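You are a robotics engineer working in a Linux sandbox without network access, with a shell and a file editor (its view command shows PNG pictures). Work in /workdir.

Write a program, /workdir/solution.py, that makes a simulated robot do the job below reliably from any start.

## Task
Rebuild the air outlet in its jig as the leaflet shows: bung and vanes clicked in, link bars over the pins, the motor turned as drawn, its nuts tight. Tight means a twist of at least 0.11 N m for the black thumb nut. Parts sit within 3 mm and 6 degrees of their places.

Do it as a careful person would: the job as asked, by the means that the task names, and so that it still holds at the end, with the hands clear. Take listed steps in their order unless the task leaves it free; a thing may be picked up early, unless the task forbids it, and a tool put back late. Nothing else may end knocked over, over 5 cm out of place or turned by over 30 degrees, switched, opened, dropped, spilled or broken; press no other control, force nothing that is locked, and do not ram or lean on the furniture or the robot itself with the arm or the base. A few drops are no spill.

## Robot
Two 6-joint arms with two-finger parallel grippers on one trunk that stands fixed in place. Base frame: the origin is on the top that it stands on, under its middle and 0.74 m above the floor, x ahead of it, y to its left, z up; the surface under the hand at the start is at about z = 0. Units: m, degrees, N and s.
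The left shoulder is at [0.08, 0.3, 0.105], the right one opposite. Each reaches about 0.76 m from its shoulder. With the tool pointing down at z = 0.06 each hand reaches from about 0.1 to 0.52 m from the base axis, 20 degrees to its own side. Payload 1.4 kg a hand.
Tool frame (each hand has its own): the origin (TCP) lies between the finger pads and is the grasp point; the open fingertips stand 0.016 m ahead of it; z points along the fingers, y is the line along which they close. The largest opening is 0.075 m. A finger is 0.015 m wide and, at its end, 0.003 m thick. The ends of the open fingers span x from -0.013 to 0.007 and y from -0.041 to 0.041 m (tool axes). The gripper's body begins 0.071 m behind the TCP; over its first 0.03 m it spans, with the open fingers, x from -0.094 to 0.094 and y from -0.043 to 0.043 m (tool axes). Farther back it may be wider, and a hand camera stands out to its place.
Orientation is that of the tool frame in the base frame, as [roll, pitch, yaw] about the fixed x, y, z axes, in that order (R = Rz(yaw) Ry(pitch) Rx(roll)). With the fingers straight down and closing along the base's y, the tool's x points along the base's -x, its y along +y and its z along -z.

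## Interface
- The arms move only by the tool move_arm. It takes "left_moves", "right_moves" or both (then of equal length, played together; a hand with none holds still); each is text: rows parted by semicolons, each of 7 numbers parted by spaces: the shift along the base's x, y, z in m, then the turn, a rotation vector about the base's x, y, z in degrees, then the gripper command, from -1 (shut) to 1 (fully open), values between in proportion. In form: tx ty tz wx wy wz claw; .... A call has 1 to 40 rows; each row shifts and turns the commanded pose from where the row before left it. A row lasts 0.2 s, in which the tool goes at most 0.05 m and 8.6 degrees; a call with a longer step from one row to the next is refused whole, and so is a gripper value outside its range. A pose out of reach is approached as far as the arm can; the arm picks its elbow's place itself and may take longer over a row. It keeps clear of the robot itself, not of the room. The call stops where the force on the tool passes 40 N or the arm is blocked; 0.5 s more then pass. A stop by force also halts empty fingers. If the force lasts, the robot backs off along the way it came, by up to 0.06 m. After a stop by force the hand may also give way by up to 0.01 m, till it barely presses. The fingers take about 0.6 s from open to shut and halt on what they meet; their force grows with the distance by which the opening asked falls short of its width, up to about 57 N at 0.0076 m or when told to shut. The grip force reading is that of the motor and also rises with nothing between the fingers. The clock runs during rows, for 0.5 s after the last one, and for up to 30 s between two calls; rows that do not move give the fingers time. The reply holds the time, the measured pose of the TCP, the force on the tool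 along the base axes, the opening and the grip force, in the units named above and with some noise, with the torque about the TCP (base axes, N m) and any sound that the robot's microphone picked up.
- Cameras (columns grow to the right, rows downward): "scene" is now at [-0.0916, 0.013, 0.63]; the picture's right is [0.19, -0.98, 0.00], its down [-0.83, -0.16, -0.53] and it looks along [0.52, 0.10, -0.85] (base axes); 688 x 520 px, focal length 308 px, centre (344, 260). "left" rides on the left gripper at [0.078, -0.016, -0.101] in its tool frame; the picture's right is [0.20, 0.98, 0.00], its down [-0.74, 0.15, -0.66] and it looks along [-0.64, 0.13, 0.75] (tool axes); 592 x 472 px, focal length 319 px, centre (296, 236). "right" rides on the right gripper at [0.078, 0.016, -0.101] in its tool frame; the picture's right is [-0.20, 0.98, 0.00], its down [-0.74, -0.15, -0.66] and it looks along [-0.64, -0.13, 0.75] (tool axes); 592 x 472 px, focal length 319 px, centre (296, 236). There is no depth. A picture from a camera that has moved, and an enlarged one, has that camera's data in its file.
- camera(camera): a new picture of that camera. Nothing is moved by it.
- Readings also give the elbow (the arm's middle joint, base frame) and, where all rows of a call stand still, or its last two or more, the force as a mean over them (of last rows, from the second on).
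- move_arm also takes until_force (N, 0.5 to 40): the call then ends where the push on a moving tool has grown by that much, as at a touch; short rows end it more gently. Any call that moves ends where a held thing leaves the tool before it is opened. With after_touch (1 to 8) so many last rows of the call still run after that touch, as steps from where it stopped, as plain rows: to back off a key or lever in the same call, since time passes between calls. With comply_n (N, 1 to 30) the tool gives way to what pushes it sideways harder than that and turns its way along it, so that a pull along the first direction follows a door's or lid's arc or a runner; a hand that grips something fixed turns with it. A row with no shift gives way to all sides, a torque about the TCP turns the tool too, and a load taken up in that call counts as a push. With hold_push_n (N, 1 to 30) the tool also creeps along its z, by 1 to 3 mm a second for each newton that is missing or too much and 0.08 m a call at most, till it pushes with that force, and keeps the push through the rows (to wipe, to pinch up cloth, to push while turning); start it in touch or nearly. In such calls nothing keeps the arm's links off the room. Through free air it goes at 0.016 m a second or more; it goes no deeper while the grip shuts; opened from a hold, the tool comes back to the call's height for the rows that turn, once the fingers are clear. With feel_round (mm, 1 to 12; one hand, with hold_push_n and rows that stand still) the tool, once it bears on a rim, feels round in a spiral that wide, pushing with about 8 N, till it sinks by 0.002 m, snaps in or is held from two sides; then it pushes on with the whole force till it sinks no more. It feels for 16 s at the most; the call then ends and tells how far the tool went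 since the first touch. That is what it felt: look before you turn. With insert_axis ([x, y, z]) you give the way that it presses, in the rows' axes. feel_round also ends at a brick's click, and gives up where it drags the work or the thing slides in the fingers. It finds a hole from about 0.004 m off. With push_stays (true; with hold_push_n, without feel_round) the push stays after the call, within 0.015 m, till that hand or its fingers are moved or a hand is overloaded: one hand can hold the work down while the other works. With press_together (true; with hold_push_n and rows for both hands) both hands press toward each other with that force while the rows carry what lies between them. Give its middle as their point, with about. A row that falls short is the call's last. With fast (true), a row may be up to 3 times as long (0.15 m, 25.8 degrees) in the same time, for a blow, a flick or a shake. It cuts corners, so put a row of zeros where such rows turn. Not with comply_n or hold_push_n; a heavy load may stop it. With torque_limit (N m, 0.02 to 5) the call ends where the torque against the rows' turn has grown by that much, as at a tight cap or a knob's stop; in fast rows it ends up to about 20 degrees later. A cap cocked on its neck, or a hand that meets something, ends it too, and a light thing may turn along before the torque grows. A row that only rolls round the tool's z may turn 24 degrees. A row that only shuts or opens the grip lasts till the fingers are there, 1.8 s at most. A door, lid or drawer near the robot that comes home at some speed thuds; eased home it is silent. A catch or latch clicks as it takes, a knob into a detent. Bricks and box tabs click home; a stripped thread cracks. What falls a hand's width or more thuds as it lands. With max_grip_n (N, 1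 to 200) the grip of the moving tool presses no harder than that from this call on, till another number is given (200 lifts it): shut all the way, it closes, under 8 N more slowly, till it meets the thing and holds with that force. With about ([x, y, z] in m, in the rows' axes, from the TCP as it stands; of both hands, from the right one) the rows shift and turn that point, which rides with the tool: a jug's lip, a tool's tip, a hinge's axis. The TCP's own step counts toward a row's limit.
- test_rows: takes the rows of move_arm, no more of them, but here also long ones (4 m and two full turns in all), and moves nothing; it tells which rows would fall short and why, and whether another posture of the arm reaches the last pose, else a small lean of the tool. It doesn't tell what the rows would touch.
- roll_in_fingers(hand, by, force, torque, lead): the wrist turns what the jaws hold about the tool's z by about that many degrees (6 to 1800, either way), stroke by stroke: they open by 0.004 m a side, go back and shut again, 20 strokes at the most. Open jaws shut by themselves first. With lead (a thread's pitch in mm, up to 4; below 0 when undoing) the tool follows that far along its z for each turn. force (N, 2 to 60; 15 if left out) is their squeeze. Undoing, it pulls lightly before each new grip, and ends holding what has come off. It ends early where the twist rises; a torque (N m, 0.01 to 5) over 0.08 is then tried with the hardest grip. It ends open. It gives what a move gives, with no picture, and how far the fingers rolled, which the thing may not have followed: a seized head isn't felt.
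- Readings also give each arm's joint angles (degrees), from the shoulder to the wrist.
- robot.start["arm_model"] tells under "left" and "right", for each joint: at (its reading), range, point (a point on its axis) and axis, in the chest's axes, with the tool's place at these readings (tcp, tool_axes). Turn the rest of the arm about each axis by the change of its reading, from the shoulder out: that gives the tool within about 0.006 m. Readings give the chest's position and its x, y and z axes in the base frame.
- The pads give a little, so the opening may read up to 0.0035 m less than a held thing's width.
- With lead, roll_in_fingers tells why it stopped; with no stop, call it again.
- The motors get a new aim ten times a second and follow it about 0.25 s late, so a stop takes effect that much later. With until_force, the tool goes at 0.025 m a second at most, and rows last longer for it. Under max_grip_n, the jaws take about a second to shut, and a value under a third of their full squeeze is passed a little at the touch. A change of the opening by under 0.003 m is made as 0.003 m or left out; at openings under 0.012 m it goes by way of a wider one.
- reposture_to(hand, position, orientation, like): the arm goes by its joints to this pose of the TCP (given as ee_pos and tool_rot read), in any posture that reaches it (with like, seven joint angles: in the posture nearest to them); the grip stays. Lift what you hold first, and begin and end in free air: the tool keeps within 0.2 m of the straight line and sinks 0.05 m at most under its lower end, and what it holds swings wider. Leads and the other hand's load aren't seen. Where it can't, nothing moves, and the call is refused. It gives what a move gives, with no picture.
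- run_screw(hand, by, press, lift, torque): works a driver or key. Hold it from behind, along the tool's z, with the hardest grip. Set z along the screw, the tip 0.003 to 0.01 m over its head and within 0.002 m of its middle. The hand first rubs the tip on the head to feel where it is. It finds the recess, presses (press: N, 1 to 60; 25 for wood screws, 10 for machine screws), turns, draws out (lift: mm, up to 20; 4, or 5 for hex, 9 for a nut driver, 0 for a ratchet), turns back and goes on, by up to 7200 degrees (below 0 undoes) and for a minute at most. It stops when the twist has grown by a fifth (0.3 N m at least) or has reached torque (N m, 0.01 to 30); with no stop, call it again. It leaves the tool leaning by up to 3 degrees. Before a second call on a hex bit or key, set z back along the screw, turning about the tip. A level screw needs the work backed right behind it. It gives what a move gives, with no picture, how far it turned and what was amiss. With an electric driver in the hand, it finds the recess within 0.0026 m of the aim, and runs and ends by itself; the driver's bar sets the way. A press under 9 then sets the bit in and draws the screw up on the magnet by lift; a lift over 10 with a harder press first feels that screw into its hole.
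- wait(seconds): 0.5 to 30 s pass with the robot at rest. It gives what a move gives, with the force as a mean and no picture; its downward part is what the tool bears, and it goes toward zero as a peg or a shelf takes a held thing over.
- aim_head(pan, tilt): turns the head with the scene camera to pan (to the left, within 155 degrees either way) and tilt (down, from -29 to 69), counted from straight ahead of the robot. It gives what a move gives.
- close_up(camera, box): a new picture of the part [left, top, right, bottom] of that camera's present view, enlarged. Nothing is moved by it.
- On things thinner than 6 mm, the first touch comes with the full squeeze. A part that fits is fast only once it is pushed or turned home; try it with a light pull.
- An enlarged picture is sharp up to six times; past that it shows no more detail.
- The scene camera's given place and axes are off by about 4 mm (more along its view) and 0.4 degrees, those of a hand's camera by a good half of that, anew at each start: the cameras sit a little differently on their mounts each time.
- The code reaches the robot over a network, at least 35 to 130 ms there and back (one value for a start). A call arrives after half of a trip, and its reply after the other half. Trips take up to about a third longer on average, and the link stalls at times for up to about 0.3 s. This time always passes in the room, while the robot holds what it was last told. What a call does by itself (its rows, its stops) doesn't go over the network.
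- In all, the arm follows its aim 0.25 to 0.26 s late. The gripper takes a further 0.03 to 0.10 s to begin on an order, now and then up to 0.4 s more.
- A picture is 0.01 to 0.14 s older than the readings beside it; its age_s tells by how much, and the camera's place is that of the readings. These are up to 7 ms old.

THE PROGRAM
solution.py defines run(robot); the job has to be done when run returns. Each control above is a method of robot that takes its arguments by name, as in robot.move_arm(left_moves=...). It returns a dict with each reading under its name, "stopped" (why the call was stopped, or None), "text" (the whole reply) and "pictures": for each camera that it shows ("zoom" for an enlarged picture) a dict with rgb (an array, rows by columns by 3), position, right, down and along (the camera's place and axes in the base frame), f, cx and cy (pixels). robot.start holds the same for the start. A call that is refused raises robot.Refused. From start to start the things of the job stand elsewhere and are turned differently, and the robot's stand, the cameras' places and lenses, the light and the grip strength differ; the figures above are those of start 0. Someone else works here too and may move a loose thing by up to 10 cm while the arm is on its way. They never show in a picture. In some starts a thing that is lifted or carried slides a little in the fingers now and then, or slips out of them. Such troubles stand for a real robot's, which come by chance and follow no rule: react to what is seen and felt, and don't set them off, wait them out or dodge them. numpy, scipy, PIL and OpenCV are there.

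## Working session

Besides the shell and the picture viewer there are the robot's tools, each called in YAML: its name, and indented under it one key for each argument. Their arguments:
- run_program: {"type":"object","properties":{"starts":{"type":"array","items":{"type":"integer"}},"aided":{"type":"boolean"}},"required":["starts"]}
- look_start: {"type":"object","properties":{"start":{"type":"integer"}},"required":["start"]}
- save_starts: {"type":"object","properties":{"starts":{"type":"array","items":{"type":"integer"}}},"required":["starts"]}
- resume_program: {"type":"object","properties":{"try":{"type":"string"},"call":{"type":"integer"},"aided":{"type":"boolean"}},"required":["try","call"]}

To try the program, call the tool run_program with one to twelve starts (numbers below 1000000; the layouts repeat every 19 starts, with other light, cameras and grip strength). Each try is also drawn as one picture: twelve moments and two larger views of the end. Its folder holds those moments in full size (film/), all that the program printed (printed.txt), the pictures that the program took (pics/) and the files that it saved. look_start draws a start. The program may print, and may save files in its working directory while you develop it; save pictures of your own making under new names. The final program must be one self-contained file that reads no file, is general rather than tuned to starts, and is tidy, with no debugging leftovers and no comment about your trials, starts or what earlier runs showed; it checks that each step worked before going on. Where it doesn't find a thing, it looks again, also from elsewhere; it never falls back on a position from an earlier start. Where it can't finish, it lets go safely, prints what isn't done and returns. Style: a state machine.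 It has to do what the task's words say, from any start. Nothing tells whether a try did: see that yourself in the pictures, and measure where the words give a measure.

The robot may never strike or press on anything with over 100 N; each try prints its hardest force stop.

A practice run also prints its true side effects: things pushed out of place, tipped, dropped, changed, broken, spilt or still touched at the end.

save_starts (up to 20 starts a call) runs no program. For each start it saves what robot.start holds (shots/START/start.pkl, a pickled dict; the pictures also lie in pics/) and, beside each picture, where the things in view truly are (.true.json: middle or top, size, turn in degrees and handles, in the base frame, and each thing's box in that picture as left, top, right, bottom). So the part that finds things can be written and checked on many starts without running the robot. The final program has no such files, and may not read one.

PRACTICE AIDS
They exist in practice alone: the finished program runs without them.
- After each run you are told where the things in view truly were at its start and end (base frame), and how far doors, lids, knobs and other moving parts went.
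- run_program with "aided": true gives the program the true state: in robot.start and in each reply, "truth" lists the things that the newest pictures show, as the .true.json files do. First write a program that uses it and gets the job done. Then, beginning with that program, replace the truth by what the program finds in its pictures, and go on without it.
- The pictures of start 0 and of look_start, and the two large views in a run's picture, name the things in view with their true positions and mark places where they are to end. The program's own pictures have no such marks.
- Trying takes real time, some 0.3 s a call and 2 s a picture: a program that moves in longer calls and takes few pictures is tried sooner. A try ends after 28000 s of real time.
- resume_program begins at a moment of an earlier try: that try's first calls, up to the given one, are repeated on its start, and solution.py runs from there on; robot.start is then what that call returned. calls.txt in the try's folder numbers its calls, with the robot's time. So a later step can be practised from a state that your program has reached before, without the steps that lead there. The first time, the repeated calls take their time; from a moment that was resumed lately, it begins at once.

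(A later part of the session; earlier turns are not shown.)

```bash
cd /workdir; df -h . | tail -1; ls; ls runs | tail -20; du -sh runs/* 2>/dev/null | tail -8; wc -l src/*.py exp/*.py
```

```text
/dev/vda        252G  6.2G   75G   8% /
build.py
dev.py
ed.py
exp
fit_boards.py
fit_fingers.py
fit_frame.py
fit_parts.py
fit_vane.py
fit_vane2.py
kin.py
lib0.py
mock.py
mont.py
pics
runs
shots
solution.py
src
start0
t1.py
tmp
015_start19
016_start19
017_start0
017_start19
017_start4
018_start19
019_start19
020_start6
020_start7
020_start8
020_start9
021_start11
021_start13
021_start14
021_start6
022_start11
022_start13
022_start15
022_start16
022_start6
37M	runs/021_start13
50M	runs/021_start14
74M	runs/021_start6
2.0G	runs/022_start11
50M	runs/022_start13
143M	runs/022_start15
1.4G	runs/022_start16
112M	runs/022_start6
   110 src/a_head.py
   187 src/b_shape.py
   142 src/c_models.py
   345 src/d_fit.py
   355 src/e_arm.py
   107 src/f_kinds.py
   144 src/g_world.py
   189 src/h_plan.py
   102 src/i_scout.py
   445 src/j_job.py
    94 exp/dbg.py
    37 exp/e1.py
    33 exp/e2.py
    25 exp/e3.py
    38 exp/e4.py
    99 exp/e5.py
     6 exp/e6.py
    12 exp/surv.py
    42 exp/x0.py
  2512 total
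```

```bash
cd /workdir; cat src/j_job.py
```

```text
# -------------------------------------------------------------------------- the job

class Hold:
    """A part between the pads.  They centre and square it; in their plane it may shift and turn."""

    def __init__(self, arm, grasp, thing):
        self.arm, self.grasp, self.thing = arm, grasp, thing
        self.pads = inv(grasp.pose) @ grasp.pads
        free = self.freedoms()
        away = as_six(inv(arm.tool() @ self.pads) @ thing.pose @ grasp.pads)
        self.pose = self.pads @ offset(free @ np.linalg.lstsq(free, away, rcond=None)[0]) @ inv(grasp.pads)

    def freedoms(self):
        """The motions that the pads allow, in their axes: up, level, a tilt, and a spin of what is round."""
        up = unit(self.arm.tool()[2, :3] * (1, 0, 1))
        spin = self.grasp.pads[2, :3] * (not self.grasp.flat and not self.thing.kind.round)
        return block_diag(np.c_[up, np.cross(EY, up)], np.c_[EY, spin])

    def doubt(self, up, level, tilt):
        """Covariance in the part's axes of such motions (mm, degrees)."""
        free = self.freedoms() * (up * MM, level * MM, tilt * DEG, max(tilt, 2) * DEG)
        change = adjoint(inv(self.pose) @ self.pads)
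        return change @ (free @ free.T + spread(0.1, 0.4, 0.1, 0.7, 0.1, 0.7)) @ change.T

    def placed(self):
        return self.arm.tool() @ self.pose

    def firm(self):
        return self.arm.gap > 0.45 * self.grasp.width

    def balls(self):
        points = apply(self.pose, self.thing.kind.dots)
        return np.c_[points, np.full(len(points), 2 * MM)]


class Step:
    """One line of the leaflet, and how far it has got."""

    def __init__(self, name, kind, seat):
        self.name, self.kind, self.seat = name, kind, seat
        self.thing, self.done, self.setbacks, self.misses = None, False, 0, 0


class State(Enum):
    SURVEY = auto()
    CHOOSE = auto()
    FIND = auto()
    PLAN = auto()
    PICK = auto()
    SET_DOWN = auto()
    INSERT = auto()
    PRESS = auto()
    RELEASE = auto()
    CHECK = auto()
    REACH_NUT = auto()
    WIND = auto()
    TIGHTEN = auto()
    RECOVER = auto()
    FINISH = auto()
    DONE = auto()


class Job:
    """The state machine.  Each state is the method of its name, which returns the next state."""

    PARK = np.array([0, -25, 95, 70, 90, 0]) * DEG
    PATIENCE = 8
    NUDGES = np.array([(0, 0), (0, 0), (1, 0), (-1, 0), (0, 1), (0, -1), (2, 0), (-2, 0)]) * 1.3 * MM
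    NUT_GRASP = hand((0, 0, 30 * MM))
    NUT_OPENING = 32 * MM

    def __init__(self, robot):
        self.robot = robot
        self.arms = [Arm(robot, side) for side in ("left", "right")]
        self.eyes = {arm: Eye(robot, arm.side, arm) for arm in self.arms}
        self.scene = Eye(robot, "scene")
        self.world = World()
        self.scout = Scout(self.world, self.arms)
        self.steps = [Step(*step) for step in LEAFLET_STEPS]
        self.step, self.arm = self.steps[0], self.arms[0]
        self.move = self.hold = None
        self.views = {arm: [] for arm in self.arms}

    def run(self):
        state = State.SURVEY
        while state is not State.DONE:
            try:
                state = getattr(self, state.name.lower())()
            except (Setback, self.robot.Refused) as trouble:
                print("%s, %s: %s" % (self.step.name, state.name.lower(), trouble))
                self.step.setbacks += 1
                state = State.RECOVER if self.step.setbacks < self.PATIENCE else State.FINISH

    # -- getting about

    @property
    def eye(self):
        return self.eyes[self.arm]

    @property
    def seat(self):
        return self.world.frame @ self.step.seat

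    def space(self, arm, without=(), parked=True, caution=1.0):
        other, = (a for a in self.arms if a is not arm)
        return Space(self.world, arm, other, self.PARK if parked else other.true_angles(), without, caution)

    def travel(self, posture):
        """Takes the working arm, with what it holds, to a posture."""
        hold = self.hold
        space = self.space(self.arm, [hold.thing] if hold else [], parked=False)
        way = space.route(posture, self.arm.gap, hold.balls() if hold else Space.NO_LOAD)
        if way is None:
            raise Setback("the %s arm finds no clear way" % self.arm.side)
        self.arm.travel(way)
        if hold and not hold.firm():
            raise Setback("the part has slipped out")

    def use(self, arm):
        """Makes an arm the working one; the other gets out of its way."""
        if arm is not self.arm and np.abs(self.arm.true_angles() - self.PARK).max() > 6 * DEG:
            self.travel(self.PARK)
        self.arm = arm

    def best_view(self, arm, points, weights):
        """The new viewpoint from which an arm sees the most of some points, and how much that is."""
        eye, q = self.eyes[arm], self.space(arm).viewpoints()
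        cameras = arm.chain.tool(q) @ eye.mount
        seen = (points - cameras[:, None, :3, 3]) @ cameras[:, :3, :3]
        pixels = eye.whole.project(seen)
        shown = eye.whole.shows(pixels, 10) & (eye.whole.sample(pixels, eye.whole.covered)[..., 0] == 0)
        worth = (shown * sharpness(seen, eye.whole.f)) @ weights
        for before in self.views[arm]:
            worth *= 1 - np.exp(-np.sum((q - before) ** 2, 1) / (45 * DEG) ** 2)
        return worth.max(), q[worth.argmax()]

    def look_from(self, arm, posture):
        self.use(arm)
        self.views[arm].append(posture)
        self.travel(posture)
        return self.scout.survey(self.eye)

    def search(self, found, most):
        """Looks at ever new parts of the table till something is found."""
        world = self.world
        for _ in range(most):
            if found():
                break
            cells = world.inside(world.CELLS, 0.03)
            worth, posture, arm = max(((*self.best_view(arm, world.CELLS[cells], world.interest[cells]), arm)
                                       for arm in self.arms), key=lambda view: view[0] * (1 + (view[2] is self.arm)))
            self.look_from(arm, posture)
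        return found()

    # -- the states

    def survey(self):
        """Finds the frame, learns both arms' errors from it, and finds the other things."""
        world = self.world
        self.scout.survey(self.scene)
        for arm in self.arms:
            self.arm = arm
            self.travel(self.PARK)
            self.eye.find_mount()
        self.scout.survey(self.scene)
        if not self.search(lambda: world.frame is not None, 8):
            raise Setback("the frame is not found")
        marks = apply(world.frame, spots((0,), np.linspace(-225, 225, 16), DECK)[0])
        for arm in self.arms:
            framed = (self.look_from(arm, self.best_view(arm, marks, np.ones(len(marks)))[1]) for _ in range(7))
            if not all(any(framed) for _ in range(4)):
                raise Setback("the %s camera does not find the frame" % arm.side)
        self.search(lambda: not world.lost(), 10)
        return State.CHOOSE

    def choose(self):
        """Takes up the first step that isn't done, with the leftmost part of its kind."""
        steps = [step for step in self.steps if not step.done]
        if not steps:
            return State.FINISH
        step = self.step = steps[0]
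        if not step.thing:
            taken = [other.thing for other in self.steps]
            step.thing = max((thing for thing in self.world.things if thing.kind is step.kind and thing not in taken),
                             key=lambda thing: -1 if thing.pose is None else thing.pose[1, 3])
        return State.PLAN

    def find(self):
        """Looks for the part where it may be, then everywhere."""
        world, thing = self.world, self.step.thing
        self.views = {arm: [] for arm in self.arms}
        self.scout.survey(self.eye)
        if not self.search(lambda: thing.pose is not None, 6):
            world.interest[:], thing.strayed = 1, True
            self.scout.survey(self.scene)
            if not self.search(lambda: thing.pose is not None, 12):
                raise Setback("it is not found")
        return State.PLAN

    def plan(self):
        thing, hold = self.step.thing, self.hold
        if thing.pose is None:
            return State.FIND
        if thing.fitted:
            return State.CHECK
        for caution in (1, 0.4, -0.2):
            spaces = [self.space(arm, [thing], caution=caution) for arm in self.arms]
            self.move = plan_move(self.world, spaces, thing, self.seat, hold)
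            if self.move:
                break
        else:
            raise Setback("no hand can bring it to its place")
        if hold:
            return State.INSERT if self.move.final else State.SET_DOWN
        thing.pose = thing.pose @ self.move.taken
        return State.PICK

    def pick(self):
        thing, grasp, arm = self.step.thing, self.move.grasp, self.move.arm
        planned = thing.pose
        self.use(arm)
        self.travel(arm.postures(standoff(planned @ grasp.pose)))
        arm.grip(grasp.opening)
        if not self.scout.check(self.eye, thing, 0.03, 7, 7, 4, 3, 3, 7, flip=True):
            return self.miss()
        if not close_to(thing.pose, planned, 8 * MM, 8 * DEG):
            return State.PLAN
        arm.steer(thing.pose @ grasp.pose @ shift(z=-0.016), 0.01)
        if not self.scout.check(self.eye, thing, 0.018, 1.5, 1.5, 1.5, 1, 1, 2):
            arm.steer(standoff(thing.pose @ grasp.pose), 0.01)
            return self.miss()
        arm.approach(thing.pose @ grasp.pose, 0.012 * arm.tool()[:3, 2], 1.8 * MM, 2 * DEG)
        if not close_to(arm.tool(), thing.pose @ grasp.pose, 3.5 * MM, 4 * DEG):
            raise Setback("the hand does not get round it")
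        arm.grip(0)
        if not -3.5 * MM < arm.gap - grasp.width < 1.5 * MM or arm.gap < 0.45 * grasp.width:
            raise Setback("the fingers shut to %.1f mm" % (arm.gap / MM))
        self.hold, thing.board = Hold(arm, grasp, thing), None
        arm.steer(shift(z=0.02) @ arm.tool(), free=False)
        return State.INSERT if self.move.final else State.SET_DOWN

    def miss(self):
        """The part is not where it was: it has to be looked for."""
        thing = self.step.thing
        print("%s: it is not where it was" % self.step.name)
        self.step.setbacks += 0.5
        self.world.forget(thing.board or thing, thing.middle)
        return State.FIND if self.step.setbacks < self.PATIENCE else State.FINISH

    def look_at_load(self, *doubts):
        """Takes a picture of the held part and what is under it, and notes how it lies in the hand.

        The doubts are tried in turn; one that is wider counts only if it gives a better fit.
        """
        hold, eye = self.hold, self.eye
        kind = hold.thing.kind
        picture = eye.look(kind.around(hold.placed(), max(0.015, 0.05 - kind.size / 2)))
        whole = picture.cover
        picture.cover += kind.model.shape.mute().at(inv(eye.mount) @ hold.pose)
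        framed = self.scout.take_bearings(eye, picture, [hold.thing])
        picture.cover = whole
        fits = [locate(kind.model, picture, inv(eye.mount) @ hold.pose, hold.doubt(*doubt)) for doubt in doubts]
        fit = fits[np.argmax([fit.support - 0.03 * k for k, fit in enumerate(fits)])]
        if fit.support > 0.5:
            hold.pose = eye.mount @ fit.pose
        return framed

    def set_down(self):
        arm, hold, put = self.arm, self.hold, self.move.put
        self.travel(arm.postures(shift(z=0.025) @ put @ inv(hold.pose)))
        self.look_at_load((1, 1, 1.5), (5, 1.5, 4), (8, 6, 12))
        arm.steer(put @ inv(hold.pose), 4 * MM, free=False)
        arm.press(put @ inv(hold.pose), -3 * EZ)
        return State.RELEASE

    def insert(self):
        """Brings the part over its seat, lines it up by sight, and lowers it."""
        arm, hold, step = self.arm, self.hold, self.step
        put, entry = shift(*self.NUDGES[step.misses % len(self.NUDGES)]) @ self.move.put, step.kind.entry
        self.travel(arm.postures(shift(z=entry + 0.014) @ put @ inv(hold.pose)))
        self.look_at_load((1, 1, 1.5), (5, 1.5, 4), (8, 6, 12))
        over = shift(z=entry + 0.004) @ put
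        arm.steer(over @ inv(hold.pose))
        if not self.look_at_load((0.7, 0.7, 1), (5, 1.5, 4)) and not self.scout.take_bearings(
                self.eye, self.eye.look(), [hold.thing]):
            raise Setback("the frame is not seen")
        arm.approach(over @ inv(hold.pose), -0.009 * EZ, np.array([0.9, 0.7, 3.5]) * MM, 1 * DEG)
        arm.clicked = False
        arm.steer(put @ inv(hold.pose), 3 * MM, free=False)
        return State.PRESS

    def press(self):
        """Pushes the part home, harder and harder; if it stands on a rim, it is lifted for a new try."""
        arm, hold, step, put = self.arm, self.hold, self.step, self.move.put

        def height():
            return hold.placed()[2, 3] - put[2, 3]

        home = shift(z=-height()) @ arm.tool()
        for force in range(5, step.kind.push + 1, 4):
            if arm.clicked or (not step.kind.clicks and height() < 0.5 * MM):
                break
            arm.press(home, -force * EZ, put[:3, 3])
            if height() > 0.6 * step.kind.entry and not arm.clicked:
                touch = height()
                arm.steer(shift(z=0.012) @ arm.tool(), free=False)
                hold.pose = inv(arm.tool()) @ shift(z=step.kind.entry - touch) @ hold.placed()
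                step.misses += 1
                raise Setback("it stands %.0f mm over its seat" % (touch / MM))
        arm.press(shift(z=max(height(), 0)) @ home, np.zeros(3))
        if not hold.firm():
            raise Setback("the part has slipped out")
        if step.kind.clicks and not arm.clicked:
            print("%s: no click was heard" % step.name)
        hold.thing.fitted = True
        return State.RELEASE

    def release(self):
        hold, self.hold = self.hold, None
        hold.thing.pose = hold.placed() if hold.thing.fitted else self.move.put
        self.arm.grip(hold.grasp.opening)
        self.arm.steer(self.arm.tool() @ shift(z=-0.03), 8 * MM, free=False)
        return State.PLAN

    def check(self):
        """Looks whether the part sits where it should."""
        step, thing, seat = self.step, self.step.thing, self.move.put
        clicked = step.kind.clicks and self.arm.clicked
        for margin in (0.025, 0.07):
            seen = self.scout.check(self.eye, thing, margin, 1, 1, 2, 1.5, 1.5, 1.5)
            if seen and close_to(thing.pose, seat, 3 * MM, 6 * DEG):
                break
        else:
            thing.fitted = clicked
            if not clicked and not seen:
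                return self.miss()
            if not clicked:
                raise Setback("it does not sit in its place")
            print("%s: it clicked in, but the picture does not bear that out" % step.name)
        if step.kind is NUTS:
            return State.REACH_NUT
        thing.pose, thing.fast, step.done = seat, step.kind.clicks, True
        return State.CHOOSE

    def nut_tools(self, angles):
        """Tool poses round the nut, turned so far from the arm's line to it."""
        x, y, _ = self.seat[:3, 3]
        bearing = np.arctan2(y - self.arm.chain.points[0, 1], x - self.arm.chain.points[0, 0])
        return flat_pose(x, y, self.step.thing.pose[2, 3], bearing + np.asarray(angles) * DEG) @ self.NUT_GRASP

    def swing(self, start, end, **options):
        angles = np.linspace(start, end, int(abs(end - start) / 7.5) + 2)[1:]
        self.arm.follow(self.arm.postures(self.nut_tools(angles)), **options)

    def look_at_nut(self):
        """Notes how high the nut stands on its stud, and returns that."""
        nut, seat = self.step.thing, self.seat
        nut.pose = shift(z=nut.pose[2, 3] - seat[2, 3]) @ seat
        if not self.scout.check(self.eye, nut, 0.03, 0.4, 0.4, 2, 0.7, 0.7, 0.1):
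            raise Setback("the nut is not seen on its stud")
        return nut.pose[2, 3] - seat[2, 3]

    def reach_nut(self):
        """Brings the nearer hand down round the nut, wound up for a stroke."""
        self.use(min(self.arms, key=lambda arm: np.linalg.norm(arm.chain.points[0] - self.seat[:3, 3])))
        self.travel(self.arm.postures(shift(z=0.025) @ self.nut_tools(90)))
        self.arm.grip(self.NUT_OPENING)
        self.look_at_nut()
        self.arm.steer(self.nut_tools(90))
        self.strokes, self.drag = 0, []
        return State.WIND

    def wind(self):
        """Turns the nut down by half a turn."""
        arm = self.arm
        arm.grip(0, max_grip_n=40)
        if abs(arm.gap - 17 * MM) > 2.5 * MM:
            raise Setback("the fingers shut to %.1f mm" % (arm.gap / MM))
        self.step.thing.pose = shift(z=-0.5 * MM) @ self.step.thing.pose
        try:
            self.swing(90, -90, free=False, rest=0, torque_limit=0.15)
        except Stopped as stop:
            if "torque" not in str(stop):
                raise
            return State.TIGHTEN
        self.drag.append(-arm.torque[2])
        self.wind_back()
        self.strokes += 1
        if self.strokes > 24:
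            raise Setback("the nut does not get tight")
        return State.WIND

    def wind_back(self):
        self.arm.grip(self.NUT_OPENING)
        self.swing(wrap(yaw_of(self.arm.tool()) - yaw_of(self.nut_tools(0))) / DEG, 90)
        return self.look_at_nut()

    def tighten(self):
        """Turns on in small steps till the twist, less the arm's own drag, is twice what is asked."""
        arm = self.arm
        drag = abs(np.median(self.drag or [0.08]))
        arm.grip(0, max_grip_n=200)
        twist = 0
        for _ in range(16):
            arm.send([pose(arm.aim[:3, 3], rot(-2 * DEG * EZ) @ arm.aim[:3, :3])] * 2)
            twist = arm.torque[2] - drag
            if twist > 0.22:
                break
        arm.press(arm.tool(), np.zeros(3))
        if self.wind_back() > (1.5 - THREAD) * MM or twist < 0.22:
            self.strokes += 2
            return State.WIND
        arm.steer(shift(z=0.03) @ arm.tool(), 8 * MM, free=False)
        self.step.done = True
        return State.CHOOSE

    def recover(self):
        """Gets the hand free after a setback, and goes on from what is known."""
        arm, hold = self.arm, self.hold
        if hold and not hold.firm():
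            self.world.forget(hold.thing, hold.placed()[:3, 3])
            self.hold = None
        if not self.hold and arm.claw == -1:
            arm.grip(arm.gap + 0.02, max_grip_n=200)
        if not self.hold and arm.tool()[2, 3] < 0.12:
            arm.steer(arm.tool() @ shift(z=-0.03), 8 * MM, free=False)
        return State.CHOOSE if self.world.frame is not None else State.SURVEY

    def finish(self):
        """Lets go, takes the hands away and tells what isn't done."""
        for arm in [self.arm] + self.arms:
            try:
                self.use(arm)
                self.travel(self.PARK)
            except (Setback, self.robot.Refused) as trouble:
                print("the %s arm is not parked: %s" % (arm.side, trouble))
        left = [step.name for step in self.steps if not step.done]
        print("Not done: " + ", ".join(left) if left else "The outlet is rebuilt.")
        return State.DONE


def run(robot):
    Job(robot).run()
```

```bash
cd /workdir; cat src/i_scout.py src/h_plan.py
```

```text
# -------------------------------------------------------------------- finding things

class Scout:
    """Finds things in the cameras' pictures and keeps the world up to date."""

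    def __init__(self, world, arms):
        self.world, self.arms = world, arms

    def hide_robot(self, picture):
        for middles, radii in [arm.balls() for arm in self.arms] + [(MAST_BALLS[:, :3], MAST_BALLS[:, 3])]:
            picture.hide_balls(middles, radii)
        return picture

    def obstacles(self, picture, thing, placed):
        """What may hide a thing, in the camera's axes."""
        company = [other for other in self.world.things if thing in (other, other.board)]
        shape = self.world.shapes(company, apply(placed, thing.kind.middle))
        if thing.kind is RAIL_BOARDS:
            shape += join(BAR_BODY.mute().at(placed @ seat) for seat in RAIL_SEATS)
        return shape.at(inv(picture.pose))

    def take_bearings(self, eye, picture, without=()):
        """Corrects an arm's calibration by the frame, if its picture shows that."""
        world = self.world
        if world.frame is None:
            return False
        obstacles = world.shapes([world.things[0], *world.clicked_in(), *without], world.frame[:3, 3], 0.3)
        return eye.find_frame(picture, world.model(world.things[0]), world.frame, obstacles.at(inv(picture.pose)))

    def fit(self, picture, thing, guesses, doubts, share):
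        """The best pose of a thing near one of some guesses, or None unless a share of it is seen there."""
        kind, model, to_camera = thing.kind, self.world.model(thing), inv(picture.pose)
        best, placed = None, None
        for guess in guesses:
            obstacles = self.obstacles(picture, thing, guess)
            fit = locate(model, picture, to_camera @ guess, kind.doubt(guess, *doubts), obstacles)
            fit.share = picture.sees(apply(fit.pose, kind.dots), obstacles).mean()
            fit.merit -= fit.share < share
            if best is None or fit.merit > best.merit:
                best, placed = fit, picture.pose @ fit.pose
                if kind.round:
                    placed = placed @ turn(EZ, -as_six(inv(guess) @ placed)[5])
        return placed if best.share >= share and self.trusts(kind, best) else None

    @staticmethod
    def trusts(kind, fit):
        return fit.support > (0.6 if kind is MOTORS else 0.78) and fit.count >= 20 and fit.support + fit.colour > 1.05

    def check(self, eye, thing, margin, *doubts, flip=False):
        """Looks whether a thing is near where it is thought to be, and notes just where."""
        whole = thing.board or thing
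        picture = eye.look((whole if flip else thing).kind.around((whole if flip else thing).pose, margin))
        if thing.fitted:
            self.take_bearings(eye, picture)
        guesses = [whole.pose]
        if flip and len(whole.kind.symmetries) == 1:
            guesses.append(pose(whole.middle) @ turn(EZ, np.pi) @ pose(-whole.middle) @ whole.pose)
        placed = self.fit(picture, whole, guesses, doubts, 0.1)
        if placed is not None:
            self.world.move(whole, placed if thing.fitted or thing.board else thing.kind.laid(placed))
        return placed is not None

    def survey(self, eye):
        """Takes a picture and looks all over it for what is missing.  Tells whether it shows the frame."""
        world, picture = self.world, eye.look()
        framed = eye.arm and self.take_bearings(eye, picture)
        world.note_table(self.hide_robot(picture))
        in_view = picture.covered
        for kind in KINDS:
            for thing in world.lost(kind):
                grounds = (*BOARD_KINDS, FRAMES) if thing.strayed else BOARD_KINDS
                others = [other.shape() for other in world.known() if not (kind.grasps and other.kind in grounds)]
                others += [JIG_RIM.at(other.pose) for other in world.known(FRAMES)]
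                picture.covered = in_view.copy()
                picture.mask(join(others).at(inv(picture.pose)), 4 * MM)
                if not self.spot(eye, picture, thing):
                    break
        return framed

    def spot(self, eye, picture, thing):
        """Scans a picture for a thing's colours, and takes a closer look at the likeliest places."""
        world, kind, origin = self.world, thing.kind, picture.pose[:3, 3]
        rests = kind.rests if thing.strayed else kind.rests[:1]
        found = [hit for rest in rests for hit in scan(world.model(thing), picture, rest, world.inside)]
        found = [guess for score, guess in sorted(found, key=lambda hit: -hit[0])[:12] if score > 0.45]
        for _ in range(3):
            if not found:
                break
            middle = apply(found[0], kind.middle)
            same = [np.linalg.norm(apply(guess, kind.middle) - middle) < 0.4 * kind.size for guess in found]
            guesses = [world.settle(kind, guess, origin) for guess, near in zip(found, same) if near][:4]
            found = [guess for guess, near in zip(found, same) if not near]
            close = picture if kind.size > 0.3 else self.hide_robot(eye.look(kind.around(guesses[0], 0.03), 5))
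            width, swivel, share = 3 + 40 * kind.size, 3 + 0.3 / kind.size, 0.4 if kind.size > 0.3 else 0.7
            for tilt in (1, 12) if kind.grasps else (1,):
                placed = self.fit(close, thing, guesses, (width, width, 4, tilt, tilt, swivel), share)
                if placed is not None and world.admit(thing, world.settle(kind, placed, origin)):
                    return True
        return False

# ------------------------------------------------------------------------- planning

class Space:
    """The room that one arm has among the things, the walls and the rest of the robot."""

    MARGIN, FLOOR = 0.018, 0.06
    NO_LOAD = np.zeros((0, 4))
    SIGHT = unit((-78, 0, 101))

    def __init__(self, world, arm, other, posture, without=(), caution=1.0):
        self.arm, self.chain, self.caution = arm, arm.chain, caution
        far, right, left = world.walls()
        middles, radii = other.chain.balls(posture, other.gap)
        balls = np.r_[np.c_[middles, radii][radii > 0.012], [(*other.chain.tool(posture)[:3, 3], 0.05)], MAST_BALLS]
        self.solids = join([world.shapes(without), solid((far + 0.02, -2, 0), (2, 2, 2)),
                            solid((-2, -2, 0), (2, right, 2)), solid((-2, left, 0), (2, 2, 2))]
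                           + [BASE_PLATE.at(a.chain.foot) for a in (arm, other)]
                           + [solid(ball[:3] - ball[3], ball[:3] + ball[3], ball[3]) for ball in balls])

    def clearance(self, q, gap, load=NO_LOAD, floor=0.0):
        """How far postures keep from everything; the farther from the fingertips, the more is allowed for."""
        middles, radii = self.chain.balls(q, gap, load)
        trunk, moving = sum(map(len, LINK_BALLS[:2])), sum(map(len, LINK_BALLS))
        own = np.linalg.norm(middles[..., moving:, None, :] - middles[..., None, :trunk, :], axis=-1)
        own = (own - radii[moving:, None] - radii[:trunk]).min((-1, -2))
        middles, radii = middles[..., 3:, :], radii[3:] + self.caution * np.minimum(0.35 * radii[3:], 6 * MM) - 0.5 * MM
        return np.min([self.solids.distance(middles, radii).min(-1), (middles[..., 2] - radii).min(-1) - floor, own], 0)

    def rate(self, tools, openings, widths, rise):
        """The cost of working at tool poses, to be left backward when empty and upward when loaded."""
        stages = np.array([tools, tools @ shift(z=-0.03), shift(z=rise) @ tools, standoff(tools)])
        q, room = self.chain.solve(stages)
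        room = room.min(0)
        ok = room > 3 * DEG
        cost = np.full(ok.shape, np.inf)
        openings, widths = (np.broadcast_to(x, ok.shape)[ok] for x in (openings, widths))
        clear = np.full(ok.sum(), 0.03)
        for stage, gap in ((0, openings), (0, widths), (1, openings), (2, widths)):
            left = clear > 0
            clear[left] = np.minimum(clear[left], self.clearance(q[stage][ok][left], gap[left]))
        reach = np.linalg.norm(tools[ok][:, :2, 3] - self.chain.points[0, :2], axis=1)
        slant = np.arccos(-tools[ok][:, 2, :3] @ self.SIGHT)
        excess = np.array([1 - clear / (4 * MM), 1 - room[ok] / (15 * DEG), 7 * (reach - 0.35), slant / (15 * DEG) - 4])
        cost[ok] = np.where(clear > 0, np.maximum(0, excess).sum(0), np.inf)
        return cost

    def viewpoints(self):
        """Postures, clear of everything, from which to look round."""
        x, y, _ = self.chain.points[0]
        q, room = self.chain.solve(np.array([
            hand((x + reach * np.cos(bearing), y + reach * np.sin(bearing), height), bearing + yaw * DEG, tilt * DEG)
            for bearing in np.arange(-90, 91, 15) * DEG for reach in (0.16, 0.24, 0.32, 0.42)
            for height, tilt in ((0.125, -5), (0.15, 8), (0.21, 24)) for yaw in (-80, -40, 0, 40, 80)]))
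        q = q[room > 5 * DEG]
        return q[self.clearance(q, OPEN, floor=self.FLOOR) > self.MARGIN + 0.005]

    def raised(self, q):
        """Postures over a given one, the higher ones tipped up as far as need be."""
        tool, jacobian = self.chain.jacobian(q)
        goals = [[pose(tool[:3, 3] + (0, 0, up), rot(-tip * DEG * jacobian[3:, 1]) @ tool[:3, :3])
                  for tip in (0, 8, 16, 25, 35, 50)] for up in (0.025, 0.05, 0.08, 0.11, 0.15)]
        found, room = self.chain.solve(np.array(goals))
        return [row[ok][0] for row, ok in zip(found, room > 4 * DEG) if ok.any()]

    def route(self, goal, gap, load):
        """Postures through which the arm gets to a goal, well clear of everything, or None."""
        floor = self.FLOOR
        ends = np.array([self.arm.true_angles(), goal])
        tips = self.chain.tool(ends)[:, :3, 3]
        random = np.random.default_rng(0)
        draws = ends[0] + random.choice([0, 0.5, 1], (150, 1)) * (ends[1] - ends[0])
        draws += random.normal((0, -12, 0, -5, 0, 0), (12, 12, 15, 12, 8, 15), draws.shape) * DEG
        draws = np.clip(draws, *(self.chain.range + (0.1, -0.1)).T)
        draws = draws[(draws[:, 2] > 35 * DEG) & (self.clearance(draws, gap, load, floor) > self.MARGIN)]
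        nodes = np.array([*ends, *self.raised(ends[0]), *self.raised(ends[1]), *draws[:50]])
        lengths = np.linalg.norm((nodes[:, None] - nodes) * (1, 1.2, 1, 0.6, 0.5, 0.3), axis=2) + 0.05

        def free(a, b, share):
            qs = np.linspace(a, b, int(np.abs(b - a).max() / (2 * DEG)) + 3)
            away = np.linalg.norm(self.chain.tool(qs)[:, None, :3, 3] - tips, axis=2)
            for height, start, slope in ((floor, above, 0.6), (-1, beside, 0.3)):
                need = np.minimum(self.MARGIN, (start - 2 * MM + slope * away).min(1))
                if np.any(self.clearance(qs, gap, load, height) < np.where(need > 0, share * need, need)):
                    return False
            return True

        above, beside = self.clearance(ends, gap, load, floor), self.clearance(ends, gap, load, -1)
        for share in (1, 0.3):
            graph, known = lengths.copy(), set()
            for _ in range(250):
                before = dijkstra(graph, indices=1, return_predecessors=True)[1]
                if before[0] < 0:
                    break
                way = [0]
                while way[-1] != 1:
                    way.append(before[way[-1]])
                for a, b in zip(way, way[1:]):
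                    if (a, b) not in known and not free(nodes[a], nodes[b], share):
                        graph[a, b] = graph[b, a] = 0
                        break
                    known.add((a, b))
                else:
                    return nodes[way]
        return None


def standoff(tools):
    """From where a part is first looked at before it is taken."""
    return shift(z=0.022) @ tools @ shift(z=-0.025)


class Move:
    """One carry: which arm takes a part how, and where it puts it."""

    def __init__(self, arm, grasp, taken, put, final, cost):
        self.arm, self.grasp, self.taken, self.put, self.final, self.cost = arm, grasp, taken, put, final, cost


def plan_move(world, spaces, thing, seat, hold=None):
    """The first carry of the cheapest way to bring a part to its seat, or None.

    Where no grasp suits both places, the part is set down on the way, once or more.
    A part in the hand goes on as it is held; with no seat it is only set down.
    """
    kind = thing.kind
    ways = [(space, grasp) for space in spaces for grasp in kind.grasps]
    poses, openings, widths, own = (np.array([getattr(g, k) for g in kind.grasps])
                                    for k in ("pose", "opening", "width", "cost"))

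    def rate(places, rise):
        """For each place and way: the cost, and the turn of the part that gives it."""
        tools = places[:, None, None] @ kind.symmetries[:, None] @ poses
        costs = [space.rate(tools, openings, widths, rise) + own / 2 for space in spaces]
        if hold:
            space = next(space for space in spaces if space.arm is hold.arm)
            costs.append(space.rate(places[:, None, None] @ kind.symmetries[:, None] @ inv(hold.pose),
                                    hold.grasp.opening, hold.grasp.width, rise))
        costs = np.concatenate(costs, 2)
        return costs.min(1), costs.argmin(1)

    (start,), (start_turn,) = rate(thing.pose[None], 0.02)
    if hold:
        ways.append((None, hold.grasp))
        start = np.r_[np.full(len(ways) - 1, np.inf), 0]
    places = (thing.pose if seat is None else seat)[None]
    costs, turns = rate(places, kind.entry + 0.012)
    ahead = np.array([np.inf if seat is None else 0])
    if np.isfinite(start).any() and (start + costs[0]).min() + ahead[0] > 3.5:
        spots, spot_costs = relay_places(world, thing)
        for batch in spots:
            more = rate(batch, 0.02)
            places, costs, turns = np.r_[places, batch], np.r_[costs, more[0]], np.r_[turns, more[1]]
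        spot_costs = np.r_[0, spot_costs] + 2.5
        ahead = np.r_[ahead, spot_costs[1:] + (50 if hold else np.inf)]
        for _ in range(3):
            holding = (costs + ahead[:, None]).min(0)
            holding[len(spaces) * len(poses):] = np.inf
            ahead[1:] = np.minimum(ahead, spot_costs + (costs + holding).min(1))[1:]
    total = start + costs + ahead[:, None]
    place, way = np.unravel_index(total.argmin(), total.shape)
    if not np.isfinite(total.min()):
        return None
    space, grasp = ways[way]
    return Move(space.arm if space else hold.arm, grasp, kind.symmetries[start_turn[way]],
                places[place] @ kind.symmetries[turns[place, way]], place == 0, total.min())


def relay_places(world, thing):
    """Poses in which a part may be set down on bare table, spot by spot, and their costs."""
    kind = thing.kind
    points, room = world.free_spots(thing)
    merit = np.minimum(room, 0.1) - 0.15 * np.abs(np.hypot(points[:, 0] - 0.06, abs(points[:, 1]) - 0.3) - 0.28)
    merit -= 0.1 * np.abs(points[:, 1])
    others = world.shapes([thing])
    batches, costs = [], []
    while len(points) and len(batches) < 8:
        best = merit.argmax()
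        yaws = np.arange(0, 360, 30) * DEG
        found = [(flat_pose(*points[best], yaw) @ rest, 0.7 * k - 10 * merit[best] + 1)
                 for k, rest in enumerate(kind.rests)
                 for yaw in (yaws[:-(-12 // len(kind.symmetries))] if abs(rest[2, 2]) > 0.99 else yaws)]
        found = [(t, cost) for t, cost in found if others.distance(apply(t, kind.dots)).min() > 0.02]
        if found:
            batches.append(np.array([t for t, _ in found]))
            costs += [cost for _, cost in found]
        keep = np.linalg.norm(points - points[best], axis=1) > 0.09
        points, merit = points[keep], merit[keep]
    return batches, np.array(costs)
```

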